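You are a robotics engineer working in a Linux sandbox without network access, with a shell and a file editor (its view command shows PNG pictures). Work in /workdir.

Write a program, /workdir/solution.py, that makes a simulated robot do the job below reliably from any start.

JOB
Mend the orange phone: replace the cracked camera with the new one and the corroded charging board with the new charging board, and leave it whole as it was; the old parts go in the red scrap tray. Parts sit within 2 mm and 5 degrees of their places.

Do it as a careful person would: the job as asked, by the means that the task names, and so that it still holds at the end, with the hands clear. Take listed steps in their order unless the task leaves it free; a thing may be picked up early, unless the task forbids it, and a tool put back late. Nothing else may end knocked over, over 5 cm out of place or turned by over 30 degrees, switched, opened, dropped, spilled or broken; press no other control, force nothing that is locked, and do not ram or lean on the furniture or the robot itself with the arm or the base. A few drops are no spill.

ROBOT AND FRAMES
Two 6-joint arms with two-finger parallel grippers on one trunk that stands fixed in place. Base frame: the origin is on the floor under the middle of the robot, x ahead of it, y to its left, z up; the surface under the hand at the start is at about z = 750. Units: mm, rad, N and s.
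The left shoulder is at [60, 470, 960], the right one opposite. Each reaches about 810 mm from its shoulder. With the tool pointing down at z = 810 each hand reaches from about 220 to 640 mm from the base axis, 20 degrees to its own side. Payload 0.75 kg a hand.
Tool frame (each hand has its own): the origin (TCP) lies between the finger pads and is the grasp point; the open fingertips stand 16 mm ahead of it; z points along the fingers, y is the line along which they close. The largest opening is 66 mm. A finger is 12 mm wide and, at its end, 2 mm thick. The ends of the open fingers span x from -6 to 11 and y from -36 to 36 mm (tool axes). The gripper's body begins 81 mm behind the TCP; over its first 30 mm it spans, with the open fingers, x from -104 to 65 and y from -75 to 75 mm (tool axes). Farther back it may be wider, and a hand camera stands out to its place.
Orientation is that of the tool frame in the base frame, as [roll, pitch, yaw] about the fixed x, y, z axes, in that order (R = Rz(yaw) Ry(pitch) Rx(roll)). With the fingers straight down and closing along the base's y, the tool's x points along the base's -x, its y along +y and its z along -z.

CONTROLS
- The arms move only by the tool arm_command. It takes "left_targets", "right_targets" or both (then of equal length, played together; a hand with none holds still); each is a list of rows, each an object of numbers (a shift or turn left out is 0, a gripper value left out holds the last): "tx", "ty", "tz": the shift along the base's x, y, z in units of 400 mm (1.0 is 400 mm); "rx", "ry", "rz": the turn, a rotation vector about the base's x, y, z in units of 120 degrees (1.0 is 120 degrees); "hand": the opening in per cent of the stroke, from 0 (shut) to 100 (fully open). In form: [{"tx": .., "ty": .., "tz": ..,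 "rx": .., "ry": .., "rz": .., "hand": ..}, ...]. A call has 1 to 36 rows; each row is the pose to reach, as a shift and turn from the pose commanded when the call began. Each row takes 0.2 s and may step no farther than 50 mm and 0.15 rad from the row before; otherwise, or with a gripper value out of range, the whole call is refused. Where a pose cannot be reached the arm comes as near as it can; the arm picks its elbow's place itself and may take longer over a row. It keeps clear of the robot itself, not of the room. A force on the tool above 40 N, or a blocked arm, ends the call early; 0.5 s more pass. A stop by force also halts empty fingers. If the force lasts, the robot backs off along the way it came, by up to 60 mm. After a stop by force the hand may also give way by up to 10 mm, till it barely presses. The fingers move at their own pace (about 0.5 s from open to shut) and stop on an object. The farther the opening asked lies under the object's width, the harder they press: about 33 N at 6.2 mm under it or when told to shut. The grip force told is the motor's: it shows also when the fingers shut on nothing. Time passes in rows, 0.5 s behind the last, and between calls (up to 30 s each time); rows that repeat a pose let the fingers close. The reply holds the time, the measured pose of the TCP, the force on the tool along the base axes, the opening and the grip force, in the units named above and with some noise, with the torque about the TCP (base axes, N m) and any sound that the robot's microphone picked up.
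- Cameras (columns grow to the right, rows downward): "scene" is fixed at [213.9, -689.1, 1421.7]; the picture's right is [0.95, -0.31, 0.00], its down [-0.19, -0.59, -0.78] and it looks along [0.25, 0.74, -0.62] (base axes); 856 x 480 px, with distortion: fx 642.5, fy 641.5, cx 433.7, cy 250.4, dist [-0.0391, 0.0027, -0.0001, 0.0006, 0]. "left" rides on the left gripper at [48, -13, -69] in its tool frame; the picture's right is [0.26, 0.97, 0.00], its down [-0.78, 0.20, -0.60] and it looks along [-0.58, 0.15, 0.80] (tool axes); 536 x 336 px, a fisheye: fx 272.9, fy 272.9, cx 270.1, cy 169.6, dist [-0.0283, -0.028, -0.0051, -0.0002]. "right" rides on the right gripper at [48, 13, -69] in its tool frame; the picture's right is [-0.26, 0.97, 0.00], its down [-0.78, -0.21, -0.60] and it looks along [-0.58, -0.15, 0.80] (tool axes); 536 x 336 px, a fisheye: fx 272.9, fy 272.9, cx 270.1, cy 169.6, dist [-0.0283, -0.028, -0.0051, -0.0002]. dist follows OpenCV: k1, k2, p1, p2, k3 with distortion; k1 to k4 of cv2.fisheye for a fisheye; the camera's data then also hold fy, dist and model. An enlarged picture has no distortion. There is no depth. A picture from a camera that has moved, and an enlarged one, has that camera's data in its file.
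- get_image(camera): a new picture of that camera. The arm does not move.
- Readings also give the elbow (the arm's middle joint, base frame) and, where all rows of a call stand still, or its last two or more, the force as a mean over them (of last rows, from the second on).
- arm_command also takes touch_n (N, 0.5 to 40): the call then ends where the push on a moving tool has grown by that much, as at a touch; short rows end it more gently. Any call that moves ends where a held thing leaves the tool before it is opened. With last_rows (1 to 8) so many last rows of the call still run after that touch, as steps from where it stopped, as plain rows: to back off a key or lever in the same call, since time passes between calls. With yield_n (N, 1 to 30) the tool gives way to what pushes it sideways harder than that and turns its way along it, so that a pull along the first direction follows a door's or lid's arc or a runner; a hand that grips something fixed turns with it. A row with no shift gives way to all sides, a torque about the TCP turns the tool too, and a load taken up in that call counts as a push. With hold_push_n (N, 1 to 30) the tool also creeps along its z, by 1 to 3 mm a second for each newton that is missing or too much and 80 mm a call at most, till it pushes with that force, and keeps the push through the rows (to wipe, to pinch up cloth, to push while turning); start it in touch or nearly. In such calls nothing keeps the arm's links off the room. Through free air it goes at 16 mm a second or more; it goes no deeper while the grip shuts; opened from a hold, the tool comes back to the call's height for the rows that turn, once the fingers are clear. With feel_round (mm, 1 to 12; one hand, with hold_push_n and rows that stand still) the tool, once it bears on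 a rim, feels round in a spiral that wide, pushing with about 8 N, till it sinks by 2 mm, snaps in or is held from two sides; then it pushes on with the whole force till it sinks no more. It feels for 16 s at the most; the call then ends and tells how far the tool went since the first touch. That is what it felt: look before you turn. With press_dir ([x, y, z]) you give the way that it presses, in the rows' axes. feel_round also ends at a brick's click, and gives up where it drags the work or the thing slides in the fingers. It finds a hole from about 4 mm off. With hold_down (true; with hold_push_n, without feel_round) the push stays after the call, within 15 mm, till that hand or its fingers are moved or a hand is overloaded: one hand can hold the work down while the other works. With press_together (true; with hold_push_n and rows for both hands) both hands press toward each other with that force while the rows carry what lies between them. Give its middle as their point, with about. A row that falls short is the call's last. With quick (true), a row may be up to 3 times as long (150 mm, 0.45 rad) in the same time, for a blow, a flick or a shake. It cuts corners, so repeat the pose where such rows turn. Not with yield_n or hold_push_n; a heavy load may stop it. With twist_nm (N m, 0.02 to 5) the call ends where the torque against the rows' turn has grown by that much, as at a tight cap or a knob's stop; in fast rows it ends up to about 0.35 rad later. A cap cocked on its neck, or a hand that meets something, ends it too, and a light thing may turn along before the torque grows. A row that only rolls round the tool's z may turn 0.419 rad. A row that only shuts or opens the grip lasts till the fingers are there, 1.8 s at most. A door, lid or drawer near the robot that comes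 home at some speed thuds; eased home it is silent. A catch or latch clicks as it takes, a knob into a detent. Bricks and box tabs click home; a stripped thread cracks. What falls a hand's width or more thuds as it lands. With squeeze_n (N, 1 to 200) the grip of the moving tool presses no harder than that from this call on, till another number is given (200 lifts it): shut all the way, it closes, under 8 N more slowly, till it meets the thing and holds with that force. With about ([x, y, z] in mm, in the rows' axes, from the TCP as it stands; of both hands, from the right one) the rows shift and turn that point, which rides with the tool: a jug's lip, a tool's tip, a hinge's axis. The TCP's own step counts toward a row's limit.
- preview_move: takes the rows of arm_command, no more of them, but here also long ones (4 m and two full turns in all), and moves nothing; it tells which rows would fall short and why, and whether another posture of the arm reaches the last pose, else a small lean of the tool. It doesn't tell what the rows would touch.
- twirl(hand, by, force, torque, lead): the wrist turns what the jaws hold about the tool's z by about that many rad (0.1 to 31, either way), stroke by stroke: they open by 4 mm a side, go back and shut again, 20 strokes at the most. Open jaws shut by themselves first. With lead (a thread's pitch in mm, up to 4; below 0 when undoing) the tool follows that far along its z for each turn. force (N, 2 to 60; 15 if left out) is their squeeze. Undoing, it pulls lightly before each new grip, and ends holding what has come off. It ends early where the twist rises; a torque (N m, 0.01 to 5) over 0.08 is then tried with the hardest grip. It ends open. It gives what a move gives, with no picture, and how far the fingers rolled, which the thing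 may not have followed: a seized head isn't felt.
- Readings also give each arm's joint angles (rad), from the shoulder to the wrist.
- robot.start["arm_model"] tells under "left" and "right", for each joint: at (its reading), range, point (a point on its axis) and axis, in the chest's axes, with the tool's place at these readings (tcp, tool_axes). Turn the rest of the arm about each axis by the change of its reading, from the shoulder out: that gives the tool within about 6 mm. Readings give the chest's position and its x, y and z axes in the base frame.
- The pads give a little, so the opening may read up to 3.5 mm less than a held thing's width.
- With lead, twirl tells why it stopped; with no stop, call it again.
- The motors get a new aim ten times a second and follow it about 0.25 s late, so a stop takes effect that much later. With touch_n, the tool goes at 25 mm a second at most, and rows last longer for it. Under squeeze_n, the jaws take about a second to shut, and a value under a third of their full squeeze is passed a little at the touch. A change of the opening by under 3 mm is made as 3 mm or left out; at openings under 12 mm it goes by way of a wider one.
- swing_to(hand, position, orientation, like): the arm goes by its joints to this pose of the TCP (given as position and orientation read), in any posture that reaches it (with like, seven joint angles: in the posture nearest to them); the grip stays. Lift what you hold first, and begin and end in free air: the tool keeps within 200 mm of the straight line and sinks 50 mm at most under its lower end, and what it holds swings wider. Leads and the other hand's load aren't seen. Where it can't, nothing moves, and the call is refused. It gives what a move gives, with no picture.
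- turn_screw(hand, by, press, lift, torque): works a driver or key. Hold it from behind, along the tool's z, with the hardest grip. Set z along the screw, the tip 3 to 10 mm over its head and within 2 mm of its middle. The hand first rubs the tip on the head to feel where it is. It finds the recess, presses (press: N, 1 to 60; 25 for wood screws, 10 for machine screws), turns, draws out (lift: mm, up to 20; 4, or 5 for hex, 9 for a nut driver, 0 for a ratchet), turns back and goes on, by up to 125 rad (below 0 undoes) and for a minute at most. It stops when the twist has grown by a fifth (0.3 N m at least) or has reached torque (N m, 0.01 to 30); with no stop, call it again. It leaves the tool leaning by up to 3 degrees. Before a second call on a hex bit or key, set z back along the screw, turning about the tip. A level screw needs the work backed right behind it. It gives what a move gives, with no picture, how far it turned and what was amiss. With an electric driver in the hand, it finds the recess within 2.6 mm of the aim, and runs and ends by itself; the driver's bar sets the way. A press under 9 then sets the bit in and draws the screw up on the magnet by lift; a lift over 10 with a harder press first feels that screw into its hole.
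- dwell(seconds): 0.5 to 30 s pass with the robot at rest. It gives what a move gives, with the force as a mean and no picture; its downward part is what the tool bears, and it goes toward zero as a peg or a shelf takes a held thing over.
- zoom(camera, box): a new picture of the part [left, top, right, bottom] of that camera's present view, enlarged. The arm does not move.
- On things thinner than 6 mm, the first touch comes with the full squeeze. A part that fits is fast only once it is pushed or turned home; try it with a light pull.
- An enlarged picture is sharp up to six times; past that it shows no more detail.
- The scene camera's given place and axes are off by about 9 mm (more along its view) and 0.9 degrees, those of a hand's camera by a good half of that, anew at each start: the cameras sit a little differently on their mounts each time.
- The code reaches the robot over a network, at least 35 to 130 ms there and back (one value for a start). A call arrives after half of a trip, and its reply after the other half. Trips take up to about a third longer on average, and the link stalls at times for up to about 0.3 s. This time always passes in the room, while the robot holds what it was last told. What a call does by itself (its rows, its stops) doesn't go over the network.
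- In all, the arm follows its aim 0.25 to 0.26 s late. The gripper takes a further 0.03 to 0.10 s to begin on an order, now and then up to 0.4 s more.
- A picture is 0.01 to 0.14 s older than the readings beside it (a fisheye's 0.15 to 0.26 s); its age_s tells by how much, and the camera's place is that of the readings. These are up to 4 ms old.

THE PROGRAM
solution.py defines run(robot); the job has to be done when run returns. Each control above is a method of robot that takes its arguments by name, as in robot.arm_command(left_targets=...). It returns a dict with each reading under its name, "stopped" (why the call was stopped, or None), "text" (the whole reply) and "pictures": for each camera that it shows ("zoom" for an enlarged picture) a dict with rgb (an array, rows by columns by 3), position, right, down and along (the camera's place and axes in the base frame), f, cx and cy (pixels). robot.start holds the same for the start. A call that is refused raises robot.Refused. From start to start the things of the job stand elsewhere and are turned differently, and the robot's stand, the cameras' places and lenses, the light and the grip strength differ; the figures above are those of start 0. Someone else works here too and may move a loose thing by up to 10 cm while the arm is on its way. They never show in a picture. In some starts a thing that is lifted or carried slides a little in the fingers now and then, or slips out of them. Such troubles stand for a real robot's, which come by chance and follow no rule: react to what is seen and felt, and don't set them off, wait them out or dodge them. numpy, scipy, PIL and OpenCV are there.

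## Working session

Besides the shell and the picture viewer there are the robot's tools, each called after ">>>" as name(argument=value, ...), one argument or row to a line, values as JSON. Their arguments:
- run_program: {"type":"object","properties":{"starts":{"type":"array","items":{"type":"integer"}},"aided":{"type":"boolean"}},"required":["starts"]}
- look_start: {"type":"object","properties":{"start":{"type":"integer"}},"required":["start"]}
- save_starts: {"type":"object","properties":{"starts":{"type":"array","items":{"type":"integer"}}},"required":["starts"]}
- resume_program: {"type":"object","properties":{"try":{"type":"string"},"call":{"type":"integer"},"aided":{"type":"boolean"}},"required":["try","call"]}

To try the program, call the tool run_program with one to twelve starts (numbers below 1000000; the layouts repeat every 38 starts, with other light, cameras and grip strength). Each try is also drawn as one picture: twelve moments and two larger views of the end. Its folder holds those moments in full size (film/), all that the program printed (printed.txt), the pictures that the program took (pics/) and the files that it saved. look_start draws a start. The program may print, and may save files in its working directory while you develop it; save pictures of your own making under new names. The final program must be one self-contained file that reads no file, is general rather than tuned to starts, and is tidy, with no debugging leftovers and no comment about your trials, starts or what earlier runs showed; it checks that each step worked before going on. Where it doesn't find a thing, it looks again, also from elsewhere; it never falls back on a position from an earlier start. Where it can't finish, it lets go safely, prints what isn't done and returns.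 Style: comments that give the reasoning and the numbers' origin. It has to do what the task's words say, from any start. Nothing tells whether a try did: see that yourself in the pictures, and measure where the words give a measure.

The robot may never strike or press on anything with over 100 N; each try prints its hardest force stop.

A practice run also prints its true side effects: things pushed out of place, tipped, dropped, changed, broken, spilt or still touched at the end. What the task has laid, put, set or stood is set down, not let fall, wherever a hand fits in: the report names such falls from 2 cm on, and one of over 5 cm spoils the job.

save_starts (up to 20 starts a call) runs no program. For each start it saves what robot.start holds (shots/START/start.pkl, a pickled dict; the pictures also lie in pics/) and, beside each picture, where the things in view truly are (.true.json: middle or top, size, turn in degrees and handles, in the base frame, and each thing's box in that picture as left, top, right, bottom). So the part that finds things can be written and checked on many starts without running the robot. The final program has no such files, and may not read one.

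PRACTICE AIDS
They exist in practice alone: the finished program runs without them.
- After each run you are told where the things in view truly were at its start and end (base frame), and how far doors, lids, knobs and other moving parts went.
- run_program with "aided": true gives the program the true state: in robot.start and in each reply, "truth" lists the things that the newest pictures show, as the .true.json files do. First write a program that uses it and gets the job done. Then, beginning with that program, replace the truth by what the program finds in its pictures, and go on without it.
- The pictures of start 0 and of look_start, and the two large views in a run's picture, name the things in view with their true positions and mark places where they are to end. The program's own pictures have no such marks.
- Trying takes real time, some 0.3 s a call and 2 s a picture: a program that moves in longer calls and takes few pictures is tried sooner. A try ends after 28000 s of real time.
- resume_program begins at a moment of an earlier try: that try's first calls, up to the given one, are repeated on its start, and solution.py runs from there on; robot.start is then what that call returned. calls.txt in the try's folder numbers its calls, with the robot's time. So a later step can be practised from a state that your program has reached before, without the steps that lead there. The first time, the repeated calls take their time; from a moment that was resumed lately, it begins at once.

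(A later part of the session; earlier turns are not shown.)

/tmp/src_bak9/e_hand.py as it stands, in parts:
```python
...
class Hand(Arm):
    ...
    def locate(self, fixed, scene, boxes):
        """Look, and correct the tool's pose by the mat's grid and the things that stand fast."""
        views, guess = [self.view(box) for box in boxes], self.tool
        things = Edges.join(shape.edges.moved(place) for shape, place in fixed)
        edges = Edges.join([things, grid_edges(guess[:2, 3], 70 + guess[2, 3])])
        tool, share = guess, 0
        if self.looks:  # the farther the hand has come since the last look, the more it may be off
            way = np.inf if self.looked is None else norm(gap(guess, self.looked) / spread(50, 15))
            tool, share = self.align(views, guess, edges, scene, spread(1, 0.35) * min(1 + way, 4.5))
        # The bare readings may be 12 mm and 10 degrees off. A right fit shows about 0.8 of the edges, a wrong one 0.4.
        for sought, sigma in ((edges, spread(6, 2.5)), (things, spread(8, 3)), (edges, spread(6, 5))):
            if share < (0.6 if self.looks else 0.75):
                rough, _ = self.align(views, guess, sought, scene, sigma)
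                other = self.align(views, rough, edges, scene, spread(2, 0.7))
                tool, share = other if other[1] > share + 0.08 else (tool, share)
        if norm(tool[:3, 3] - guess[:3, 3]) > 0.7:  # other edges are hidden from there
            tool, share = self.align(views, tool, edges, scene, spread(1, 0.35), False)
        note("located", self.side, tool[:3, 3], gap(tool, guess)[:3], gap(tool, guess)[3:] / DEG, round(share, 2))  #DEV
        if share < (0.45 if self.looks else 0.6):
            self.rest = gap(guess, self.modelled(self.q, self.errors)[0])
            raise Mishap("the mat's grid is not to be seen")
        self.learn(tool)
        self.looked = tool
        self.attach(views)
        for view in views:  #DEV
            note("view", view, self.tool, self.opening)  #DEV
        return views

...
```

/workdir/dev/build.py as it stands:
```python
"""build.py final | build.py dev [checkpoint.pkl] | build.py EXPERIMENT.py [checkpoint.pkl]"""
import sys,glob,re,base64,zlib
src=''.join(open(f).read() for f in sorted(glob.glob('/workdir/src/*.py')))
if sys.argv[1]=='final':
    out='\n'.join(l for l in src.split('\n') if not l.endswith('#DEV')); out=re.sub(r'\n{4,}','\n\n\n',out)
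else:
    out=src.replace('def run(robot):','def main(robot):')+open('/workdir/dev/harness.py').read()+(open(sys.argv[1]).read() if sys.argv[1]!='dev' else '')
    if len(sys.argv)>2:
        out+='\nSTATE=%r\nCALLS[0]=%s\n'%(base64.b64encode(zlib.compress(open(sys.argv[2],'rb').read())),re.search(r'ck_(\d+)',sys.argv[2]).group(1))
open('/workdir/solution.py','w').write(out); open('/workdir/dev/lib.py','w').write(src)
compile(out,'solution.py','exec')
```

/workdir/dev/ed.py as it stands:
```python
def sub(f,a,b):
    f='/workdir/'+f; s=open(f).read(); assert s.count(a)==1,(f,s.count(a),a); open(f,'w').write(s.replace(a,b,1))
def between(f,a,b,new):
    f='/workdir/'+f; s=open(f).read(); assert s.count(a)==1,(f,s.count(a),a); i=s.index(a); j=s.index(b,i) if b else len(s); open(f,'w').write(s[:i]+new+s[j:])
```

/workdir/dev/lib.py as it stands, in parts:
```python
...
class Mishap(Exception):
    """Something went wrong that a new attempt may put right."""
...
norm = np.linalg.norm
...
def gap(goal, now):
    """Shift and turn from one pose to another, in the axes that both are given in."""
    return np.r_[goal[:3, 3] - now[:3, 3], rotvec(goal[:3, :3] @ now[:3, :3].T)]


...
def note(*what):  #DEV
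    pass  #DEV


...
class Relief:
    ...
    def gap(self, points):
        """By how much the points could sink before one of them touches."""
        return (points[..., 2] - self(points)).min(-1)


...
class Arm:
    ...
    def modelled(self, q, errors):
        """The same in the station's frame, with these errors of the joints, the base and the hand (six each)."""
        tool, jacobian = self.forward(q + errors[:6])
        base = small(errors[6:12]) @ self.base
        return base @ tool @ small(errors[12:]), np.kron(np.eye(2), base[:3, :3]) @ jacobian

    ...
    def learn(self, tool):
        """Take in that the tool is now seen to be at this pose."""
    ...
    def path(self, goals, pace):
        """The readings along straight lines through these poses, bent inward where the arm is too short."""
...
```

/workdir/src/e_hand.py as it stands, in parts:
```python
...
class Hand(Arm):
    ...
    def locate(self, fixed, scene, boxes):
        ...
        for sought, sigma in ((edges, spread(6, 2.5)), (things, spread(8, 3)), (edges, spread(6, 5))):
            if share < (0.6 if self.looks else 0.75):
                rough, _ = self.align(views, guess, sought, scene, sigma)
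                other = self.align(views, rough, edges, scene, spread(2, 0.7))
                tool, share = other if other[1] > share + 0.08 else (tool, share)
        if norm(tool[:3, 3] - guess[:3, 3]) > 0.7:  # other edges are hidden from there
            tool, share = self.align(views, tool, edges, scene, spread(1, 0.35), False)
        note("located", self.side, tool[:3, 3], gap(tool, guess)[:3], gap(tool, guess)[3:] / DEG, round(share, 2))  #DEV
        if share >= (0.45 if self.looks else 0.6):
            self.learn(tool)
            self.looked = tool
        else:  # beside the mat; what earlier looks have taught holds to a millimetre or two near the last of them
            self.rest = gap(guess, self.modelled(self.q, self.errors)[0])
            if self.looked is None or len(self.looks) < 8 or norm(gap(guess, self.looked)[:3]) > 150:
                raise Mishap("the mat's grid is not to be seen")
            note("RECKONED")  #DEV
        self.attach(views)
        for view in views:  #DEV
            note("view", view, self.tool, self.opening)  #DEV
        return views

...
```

>>> run_program(
  starts=[190,191,192,193,201,212],
  aided=true,
)

```text
start 190: the program ran to its end; ended at 480 s after 257 calls; force stops 0; side effects: ph speaker on the floor; picture: runs/039_start190/film.png
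truly, at the start (base frame, mm): phone chassis middle [450.0, -94.0, 782.0], turned -90.0 degrees; new camera middle [401.0, 51.0, 764.0], turned -90.0 degrees; new charging board middle [339.0, 51.0, 763.0], turned -90.0 degrees; phone back middle [450.0, -94.0, 786.0], turned -90.0 degrees; cracked camera middle [501.0, -77.0, 786.0], turned -90.0 degrees; red scrap tray top [520.0, 51.0, 754.0], turned -90.0 degrees; battery cell middle [325.0, -355.0, 763.0], turned -90.0 degrees; scrap tray middle [520.0, 51.0, 760.0], turned -90.0 degrees; battery cell middle [325.0, -389.0, 763.0], turned -90.0 degrees; cleaning caddy middle [450.0, 247.0, 761.0], turned -90.0 degrees; battery cell middle [325.0, -423.0, 763.0], turned -90.0 degrees; contact plate middle [440.0, -400.0, 762.0], turned -90.0 degrees; battery cell middle [325.0, -457.0, 763.0], turned -90.0 degrees; leaflet middle [707.0, -112.0, 883.0], turned -86.0 degrees
truly, at the end (base frame, mm): phone chassis middle [450.0, -94.0, 782.0], turned -90.0 degrees; new camera middle [401.0, 51.0, 764.0], turned -90.0 degrees; new charging board middle [339.0, 51.0, 763.0], turned -90.0 degrees; mainboard cover middle [496.0, -94.0, 786.0], turned -90.0 degrees; speaker housing middle [182.0, -208.0, 3.0], turned -128.0 degrees; slim battery middle [269.0, -340.0, 756.0], turned -90.0 degrees; phone back middle [449.0, -200.0, 753.0], turned -90.0 degrees; cracked camera middle [501.0, -77.0, 786.0], turned -90.0 degrees; corroded charging board middle [428.0, -94.0, 785.0], turned -90.0 degrees; red scrap tray top [520.0, 51.0, 754.0], turned -90.0 degrees; battery cell middle [333.0, -370.0, 763.0], turned -90.0 degrees; battery cell middle [325.0, -389.0, 763.0], turned -90.0 degrees; battery cell middle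 [325.0, -423.0, 763.0], turned -90.0 degrees; battery cell middle [325.0, -457.0, 763.0], turned -90.0 degrees; contact plate middle [440.0, -400.0, 762.0], turned -90.0 degrees; cleaning caddy middle [450.0, 247.0, 761.0], turned -90.0 degrees
Trying again: stopped in row 8 (right hand): the held thing left the tool; the commanded pose is now the measured one
Trying again: the battery is not where it was
Trying again: the speaker housing is not where it was
Looking from elsewhere: a row fell short
Looking from elsewhere: a row fell short
Looking from elsewhere: a row fell short
Looking from elsewhere: a row fell short
Looking from elsewhere: the mat's grid is not to be seen
Stopped: the speaker housing is nowhere to be seen. Not done: speaker housing aside; mainboard cover aside; mainboard cover in the phone; speaker housing in the phone; battery in the phone; phone back in the phone.

start 191: the program ran to its end; ended at 830 s after 470 calls; force stops 0; side effects: none; picture: runs/039_start191/film.png
truly, at the start (base frame, mm): phone chassis middle [500.0, -144.0, 782.0], turned -90.0 degrees; new camera middle [451.0, 1.0, 764.0], turned -90.0 degrees; new charging board middle [389.0, 1.0, 763.0], turned -90.0 degrees; phone back middle [500.0, -144.0, 786.0], turned -90.0 degrees; red scrap tray top [565.0, -16.0, 754.0], turned 78.0 degrees; battery cell middle [375.0, -405.0, 763.0], turned -90.0 degrees; battery cell middle [375.0, -439.0, 763.0], turned -90.0 degrees; contact plate middle [490.0, -450.0, 762.0], turned -90.0 degrees; battery cell middle [375.0, -473.0, 763.0], turned -90.0 degrees; battery cell middle [375.0, -507.0, 763.0], turned -90.0 degrees; scrap tray middle [565.0, -16.0, 760.0], turned 78.0 degrees; cleaning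 caddy middle [500.0, 197.0, 761.0], turned -90.0 degrees; cell spacer middle [595.0, -450.0, 760.0], turned -90.0 degrees; battery cell middle [375.0, -541.0, 763.0], turned -90.0 degrees; battery cell middle [375.0, -575.0, 763.0], turned -90.0 degrees; power bank foot middle [515.0, -615.0, 762.0], turned -90.0 degrees
truly, at the end (base frame, mm): phone chassis middle [500.0, -144.0, 782.0], turned -90.0 degrees; new camera middle [451.0, 1.0, 764.0], turned -90.0 degrees; new charging board middle [389.0, 1.0, 763.0], turned -90.0 degrees; mainboard cover middle [546.0, -144.0, 786.0], turned -90.0 degrees; phone back middle [500.0, -144.0, 786.0], turned -90.0 degrees; cracked camera middle [551.0, -127.0, 786.0], turned -90.0 degrees; red scrap tray top [565.0, -16.0, 754.0], turned 78.0 degrees; battery cell middle [370.0, -405.0, 763.0], turned 90.0 degrees; battery cell middle [375.0, -439.0, 763.0], turned -90.0 degrees; battery cell middle [375.0, -473.0, 763.0], turned -90.0 degrees; battery cell middle [375.0, -507.0, 763.0], turned -90.0 degrees; contact plate middle [490.0, -450.0, 762.0], turned -90.0 degrees; cleaning caddy middle [500.0, 197.0, 761.0], turned -90.0 degrees; battery cell middle [375.0, -541.0, 763.0], turned -90.0 degrees; polishing cloth middle [487.0, 489.0, 769.0], its own corners [[448.0, 489.0, 751.0], [506.0, 413.0, 751.0], [430.0, 514.0, 776.0], [505.0, 609.0, 751.0]], 23% lying open; battery cell middle [375.0, -575.0, 763.0], turned -90.0 degrees
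Trying again: the mainboard cover has come to rest on something
Trying again: the mainboard cover has come to rest on something
The phone is mended.

start 192: the program ran to its end; ended at 456 s after 234 calls; force stops 0; side effects: ph speaker on the floor; picture: runs/039_start192/film.png
truly, at the start (base frame, mm): phone chassis middle [450.0, -94.0, 782.0], turned -90.0 degrees; new camera middle [401.0, 51.0, 764.0], turned -90.0 degrees; new charging board middle [339.0, 51.0, 763.0], turned -90.0 degrees; phone back middle [450.0, -94.0, 786.0], turned -90.0 degrees; cracked camera middle [501.0, -77.0, 786.0], turned -90.0 degrees; red scrap tray top [520.0, 51.0, 754.0], turned -90.0 degrees; scrap tray middle [520.0, 51.0, 760.0], turned -90.0 degrees; cleaning caddy middle [450.0, 247.0, 761.0], turned -90.0 degrees; battery cell middle [325.0, -355.0, 763.0], turned -90.0 degrees; battery cell middle [325.0, -389.0, 763.0], turned -90.0 degrees; battery cell middle [325.0, -423.0, 763.0], turned -90.0 degrees; contact plate middle [440.0, -400.0, 762.0], turned -90.0 degrees; battery cell middle [325.0, -457.0, 763.0], turned -90.0 degrees; battery cell middle [325.0, -491.0, 763.0], turned -90.0 degrees; cell spacer middle [545.0, -400.0, 760.0], turned -90.0 degrees; battery cell middle [325.0, -525.0, 763.0], turned -90.0 degrees
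truly, at the end (base frame, mm): phone chassis middle [450.0, -94.0, 782.0], turned -90.0 degrees; new camera middle [401.0, 51.0, 764.0], turned -90.0 degrees; new charging board middle [339.0, 51.0, 763.0], turned -90.0 degrees; mainboard cover middle [496.0, -94.0, 786.0], turned -90.0 degrees; slim battery middle [231.0, -41.0, 752.0], turned -60.0 degrees; phone back middle [451.0, -199.0, 753.0], turned -90.0 degrees; cracked camera middle [501.0, -77.0, 786.0], turned -90.0 degrees; corroded charging board middle [428.0, -94.0, 785.0], turned -90.0 degrees; red scrap tray top [520.0, 51.0, 754.0], turned -90.0 degrees; battery cell middle [325.0, -355.0, 763.0], turned -90.0 degrees; battery cell middle [325.0, -389.0, 763.0], turned -90.0 degrees; battery cell middle [325.0, -423.0, 763.0], turned -90.0 degrees; battery cell middle [325.0, -457.0, 763.0], turned -90.0 degrees; contact plate middle [440.0, -400.0, 762.0], turned -90.0 degrees; cleaning caddy middle [450.0, 247.0, 761.0], turned -90.0 degrees; battery cell middle [325.0, -491.0, 763.0], turned -90.0 degrees
Trying again: the speaker housing is not where it was
Looking from elsewhere: a row fell short
Looking from elsewhere: a row fell short
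Stopped: the speaker housing is nowhere to be seen. Not done: speaker housing aside; mainboard cover aside; mainboard cover in the phone; speaker housing in the phone; battery in the phone; phone back in the phone.

start 193: the program ran to its end; ended at 520 s after 263 calls; force stops 0; side effects: ph battery on the floor; picture: runs/039_start193/film.png
truly, at the start (base frame, mm): phone chassis middle [500.0, -94.0, 782.0], turned -90.0 degrees; new camera middle [451.0, 51.0, 764.0], turned -90.0 degrees; new charging board middle [389.0, 51.0, 763.0], turned -90.0 degrees; phone back middle [500.0, -94.0, 786.0], turned -90.0 degrees; cracked camera middle [551.0, -77.0, 786.0], turned -90.0 degrees; red scrap tray top [590.0, 43.0, 754.0], turned -172.0 degrees; battery cell middle [375.0, -355.0, 763.0], turned -90.0 degrees; battery cell middle [375.0, -389.0, 763.0], turned -90.0 degrees; contact plate middle [490.0, -400.0, 762.0], turned -90.0 degrees; battery cell middle [375.0, -423.0, 763.0], turned -90.0 degrees; battery cell middle [375.0, -457.0, 763.0], turned -90.0 degrees; battery cell middle [375.0, -491.0, 763.0], turned -90.0 degrees; cell spacer middle [595.0, -400.0, 760.0], turned -90.0 degrees; battery cell middle [375.0, -525.0, 763.0], turned -90.0 degrees; power bank foot middle [515.0, -565.0, 762.0], turned -90.0 degrees; cleaning caddy middle [500.0, 247.0, 761.0], turned -90.0 degrees
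truly, at the end (base frame, mm): phone chassis middle [500.0, -94.0, 782.0], turned -90.0 degrees; new camera middle [451.0, 51.0, 764.0], turned -90.0 degrees; new charging board middle [389.0, 51.0, 763.0], turned -90.0 degrees; mainboard cover middle [546.0, -94.0, 786.0], turned -90.0 degrees; speaker housing middle [449.0, -94.0, 786.0], turned -90.0 degrees; phone back middle [501.0, -200.0, 753.0], turned -90.0 degrees; cracked camera middle [551.0, -77.0, 786.0], turned -90.0 degrees; corroded charging board middle [478.0, -94.0, 785.0], turned -90.0 degrees; red scrap tray top [590.0, 43.0, 754.0], turned -172.0 degrees; battery cell middle [378.0, -355.0, 763.0], turned -89.0 degrees; battery cell middle [375.0, -389.0, 763.0], turned -90.0 degrees; battery cell middle [375.0, -423.0, 763.0], turned -90.0 degrees; battery cell middle [375.0, -457.0, 763.0], turned -90.0 degrees; battery cell middle [375.0, -491.0, 763.0], turned -90.0 degrees; contact plate middle [490.0, -400.0, 762.0], turned -90.0 degrees; battery cell middle [375.0, -525.0, 763.0], turned -90.0 degrees
Trying again: the battery has come to rest on something
Trying again: the battery is not where it was
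Stopped: the battery is nowhere to be seen. Not done: battery aside; speaker housing aside; mainboard cover aside; mainboard cover in the phone; speaker housing in the phone; battery in the phone; phone back in the phone.

start 201: the program ran to its end; ended at 948 s after 532 calls; force stops 0; side effects: none; picture: runs/039_start201/film.png
truly, at the start (base frame, mm): phone chassis middle [450.0, -144.0, 782.0], turned -90.0 degrees; new camera middle [401.0, 1.0, 764.0], turned -90.0 degrees; new charging board middle [338.0, 0.0, 763.0], turned -87.0 degrees; phone back middle [450.0, -144.0, 786.0], turned -90.0 degrees; red scrap tray top [520.0, 1.0, 754.0], turned -90.0 degrees; battery cell middle [325.0, -405.0, 763.0], turned -90.0 degrees; battery cell middle [325.0, -439.0, 763.0], turned -90.0 degrees; contact plate middle [440.0, -450.0, 762.0], turned -90.0 degrees; battery cell middle [325.0, -473.0, 763.0], turned -90.0 degrees; battery cell middle [325.0, -507.0, 763.0], turned -90.0 degrees; scrap tray middle [520.0, 1.0, 760.0], turned -90.0 degrees; cleaning caddy middle [450.0, 197.0, 761.0], turned -90.0 degrees; cell spacer middle [545.0, -450.0, 760.0], turned -90.0 degrees; battery cell middle [325.0, -541.0, 763.0], turned -90.0 degrees; battery cell middle [325.0, -575.0, 763.0], turned -90.0 degrees; power bank foot middle [465.0, -615.0, 762.0], turned -90.0 degrees
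truly, at the end (base frame, mm): phone chassis middle [450.0, -144.0, 782.0], turned -90.0 degrees; new camera middle [401.0, 1.0, 764.0], turned -90.0 degrees; new charging board middle [338.0, 0.0, 763.0], turned -87.0 degrees; mainboard cover middle [496.0, -144.0, 786.0], turned -90.0 degrees; phone back middle [450.0, -144.0, 786.0], turned -90.0 degrees; cracked camera middle [501.0, -127.0, 786.0], turned -90.0 degrees; red scrap tray top [520.0, 1.0, 754.0], turned -90.0 degrees; battery cell middle [325.0, -405.0, 763.0], turned -90.0 degrees; battery cell middle [325.0, -439.0, 763.0], turned -90.0 degrees; battery cell middle [325.0, -473.0, 763.0], turned -90.0 degrees; cleaning caddy middle [450.0, 197.0, 761.0], turned -90.0 degrees; battery cell middle [325.0, -507.0, 763.0], turned -90.0 degrees; contact plate middle [441.0, -458.0, 762.0], turned -84.0 degrees; polishing cloth middle [437.0, 489.0, 769.0], its own corners [[398.0, 489.0, 751.0], [456.0, 413.0, 751.0], [380.0, 514.0, 776.0], [455.0, 609.0, 751.0]], 23% lying open; battery cell middle [325.0, -541.0, 763.0], turned -90.0 degrees; battery cell middle [325.0, -575.0, 763.0], turned -90.0 degrees
Trying again: stopped in row 1 (right hand): the held thing left the tool; the commanded pose is now the measured one
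Trying again: stopped in row 9 (right hand): the held thing left the tool; the commanded pose is now the measured one
Trying again: stopped in row 4 (right hand): the held thing left the tool; the commanded pose is now the measured one
Trying again: a row fell short
Trying again: stopped in row 13 (right hand): the held thing left the tool; the commanded pose is now the measured one
The phone is mended.

start 212: the program ran to its end; ended at 435 s after 218 calls; force stops 0; side effects: ph battery on the floor; picture: runs/039_start212/film.png
truly, at the start (base frame, mm): phone chassis middle [500.0, -144.0, 782.0], turned -90.0 degrees; new camera middle [451.0, 1.0, 764.0], turned -90.0 degrees; new charging board middle [389.0, 1.0, 763.0], turned -90.0 degrees; phone back middle [500.0, -144.0, 786.0], turned -90.0 degrees; cracked camera middle [551.0, -127.0, 786.0], turned -90.0 degrees; red scrap tray top [532.0, -9.0, 754.0], turned -174.0 degrees; battery cell middle [375.0, -405.0, 763.0], turned -90.0 degrees; cleaning caddy middle [500.0, 197.0, 761.0], turned -90.0 degrees; scrap tray middle [532.0, -9.0, 760.0], turned -174.0 degrees; battery cell middle [375.0, -439.0, 763.0], turned -90.0 degrees; battery cell middle [375.0, -473.0, 763.0], turned -90.0 degrees; contact plate middle [490.0, -450.0, 762.0], turned -90.0 degrees; battery cell middle [375.0, -507.0, 763.0], turned -90.0 degrees; battery cell middle [375.0, -541.0, 763.0], turned -90.0 degrees; battery cell middle [375.0, -575.0, 763.0], turned -90.0 degrees; cell spacer middle [595.0, -450.0, 760.0], turned -90.0 degrees
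truly, at the end (base frame, mm): phone chassis middle [500.0, -144.0, 782.0], turned -90.0 degrees; new camera middle [451.0, 1.0, 764.0], turned -90.0 degrees; new charging board middle [389.0, 1.0, 763.0], turned -90.0 degrees; mainboard cover middle [546.0, -144.0, 786.0], turned -90.0 degrees; speaker housing middle [449.0, -144.0, 786.0], turned -90.0 degrees; slim battery middle [231.0, -378.0, 2.0], turned -44.0 degrees; phone back middle [501.0, -250.0, 753.0], turned -90.0 degrees; cracked camera middle [551.0, -127.0, 786.0], turned -90.0 degrees; corroded charging board middle [478.0, -144.0, 785.0], turned -90.0 degrees; red scrap tray top [532.0, -9.0, 754.0], turned -174.0 degrees; battery cell middle [375.0, -405.0, 763.0], turned -90.0 degrees; battery cell middle [375.0, -439.0, 763.0], turned -90.0 degrees; battery cell middle [375.0, -473.0, 763.0], turned -90.0 degrees; battery cell middle [375.0, -507.0, 763.0], turned -90.0 degrees; contact plate middle [490.0, -450.0, 762.0], turned -90.0 degrees; battery cell middle [375.0, -541.0, 763.0], turned -90.0 degrees
Trying again: the battery is not where it was
Looking from elsewhere: the mat's grid is not to be seen
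Stopped: the battery is nowhere to be seen. Not done: battery aside; speaker housing aside; mainboard cover aside; mainboard cover in the phone; speaker housing in the phone; battery in the phone; phone back in the phone.
```

```bash
cd /workdir && python3 - <<'E'
import sys; sys.path.insert(0,'dev')
from ed import sub
sub('src/e_hand.py','''        if share >= (0.45 if self.looks else 0.6):
            self.learn(tool)
            self.looked = tool
        else:  # beside the mat; what earlier looks have taught holds to a millimetre or two near the last of them
            self.rest = gap(guess, self.modelled(self.q, self.errors)[0])
            if self.looked is None or len(self.looks) < 8 or norm(gap(guess, self.looked)[:3]) > 150:
                raise Mishap("the mat's grid is not to be seen")
            note("RECKONED")  #DEV
''','''        if share < (0.45 if self.looks else 0.6):
            self.rest = gap(guess, self.modelled(self.q, self.errors)[0])
            raise Mishap("the mat's grid is not to be seen")
        self.learn(tool)
        self.looked = tool
''')
E
diff -r /tmp/src_bak9 src; cp -r src /tmp/src_bak10; python3 dev/build.py dev/drops2.py; du -sh runs; df -h /workdir | tail -1
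```

```text
diff -r /tmp/src_bak9/a_head.py src/a_head.py
17a18
> import time
diff -r /tmp/src_bak9/d_arm.py src/d_arm.py
103c103,104
<         within = (stretch > 300) & (stretch < REACH) & (abs(heading) < 102 * DEG) & (lean < 48 * DEG)
---
>         strain += np.maximum(300 - stretch, 0) / 10  # folded this far, the arm nearly lines up forearm and tool
>         within = (stretch > 180) & (stretch < REACH) & (abs(heading) < 102 * DEG) & (lean < 48 * DEG)
diff -r /tmp/src_bak9/e_hand.py src/e_hand.py
6a7
> PICTURE_AGE = 0.2  # s; the hand cameras' pictures are about this much older than the readings
89a91
>         time.sleep(PICTURE_AGE)  # or the first picture may show the end of the move
91a94,95
>         # Seen flatter than 35 degrees, the phone's edges crowd together and mislead the fit by up to 2 mm.
>         things = things.only(unit(views[0].pose[:3, 3] - things.points)[:, 2] > np.sin(35 * DEG))
121,122c125,127
<         toward = point - self.shoulder
<         axes = facing(np.arctan2(toward[1], toward[0]) + turn)
---
>         toward = (point - self.shoulder)[:2]
>         lean = np.clip((norm(toward) - 340) / 5, -25, 0) * DEG  # back, near the shoulder, to keep the wrist out
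>         axes = facing(np.arctan2(toward[1], toward[0]) + turn, lean)
diff -r /tmp/src_bak9/f_job.py src/f_job.py
55c55
< BOARD_SIDES = [(-48, 0, 34.4, 0, 20, 0)]  # by its steel can
---
> BOARD_SIDES = [(-48, 0, 34.4, 0, 20, 0), (-52.5, 0, 34.4, 90, 18, 20)]  # by its steel can, or by can and port
69a70
> OVERHANG = (70, 42, 31)  # the bounds of the room under the phone and its jaws, with 3 mm to spare sideways
460a462
>                 self.draw_out()
464a467,474
>     def draw_out(self):
>         """Take a load that has fallen partly under the phone out sideways; going up would strip it off."""
>         sole = carry(inv(self.phone) @ self.hand.tool @ self.hold, self.load.shape.sole)
>         side, under = np.sign(sole[:, 1].mean()), (abs(sole) < OVERHANG).all(1)
>         if under.any():
>             way = side * OVERHANG[1] - side * (side * sole[under, 1]).min()
>             self.hand.move(shifted(self.hand.tool, way * self.phone[:3, 1]), pace=4, free=False)
> 
552c562,563
<         if not part.agrees(part.place, self.phone, 1.6):
---
>         # One that rides on its seat's rim seems nearer than it is, so the bound is well under the job's 2 mm.
>         if not part.agrees(part.place, self.phone, 1 + part.shape.radius / 100):
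657,659c668,674
<         self.tray.sure = self.old_camera.sure = self.old_board.sure = False
<         self.bring(self.old_camera, SCRAP)
<         self.bring(self.old_board, SCRAP)
---
>         camera, board = self.old_camera, self.old_board
>         # A board that lies on the camera (6 mm from middle to side) hides it, and then stands for both.
>         hidden = Relief([(BOARD, board.place)], camera.middle, 6)(camera.middle) > 0
>         self.tray.sure = False
>         for part in [board] if hidden else [board, camera]:
>             part.sure = False
>             self.bring(part, SCRAP)
21G	runs
/dev/vda        252G   23G   59G  28% /
```

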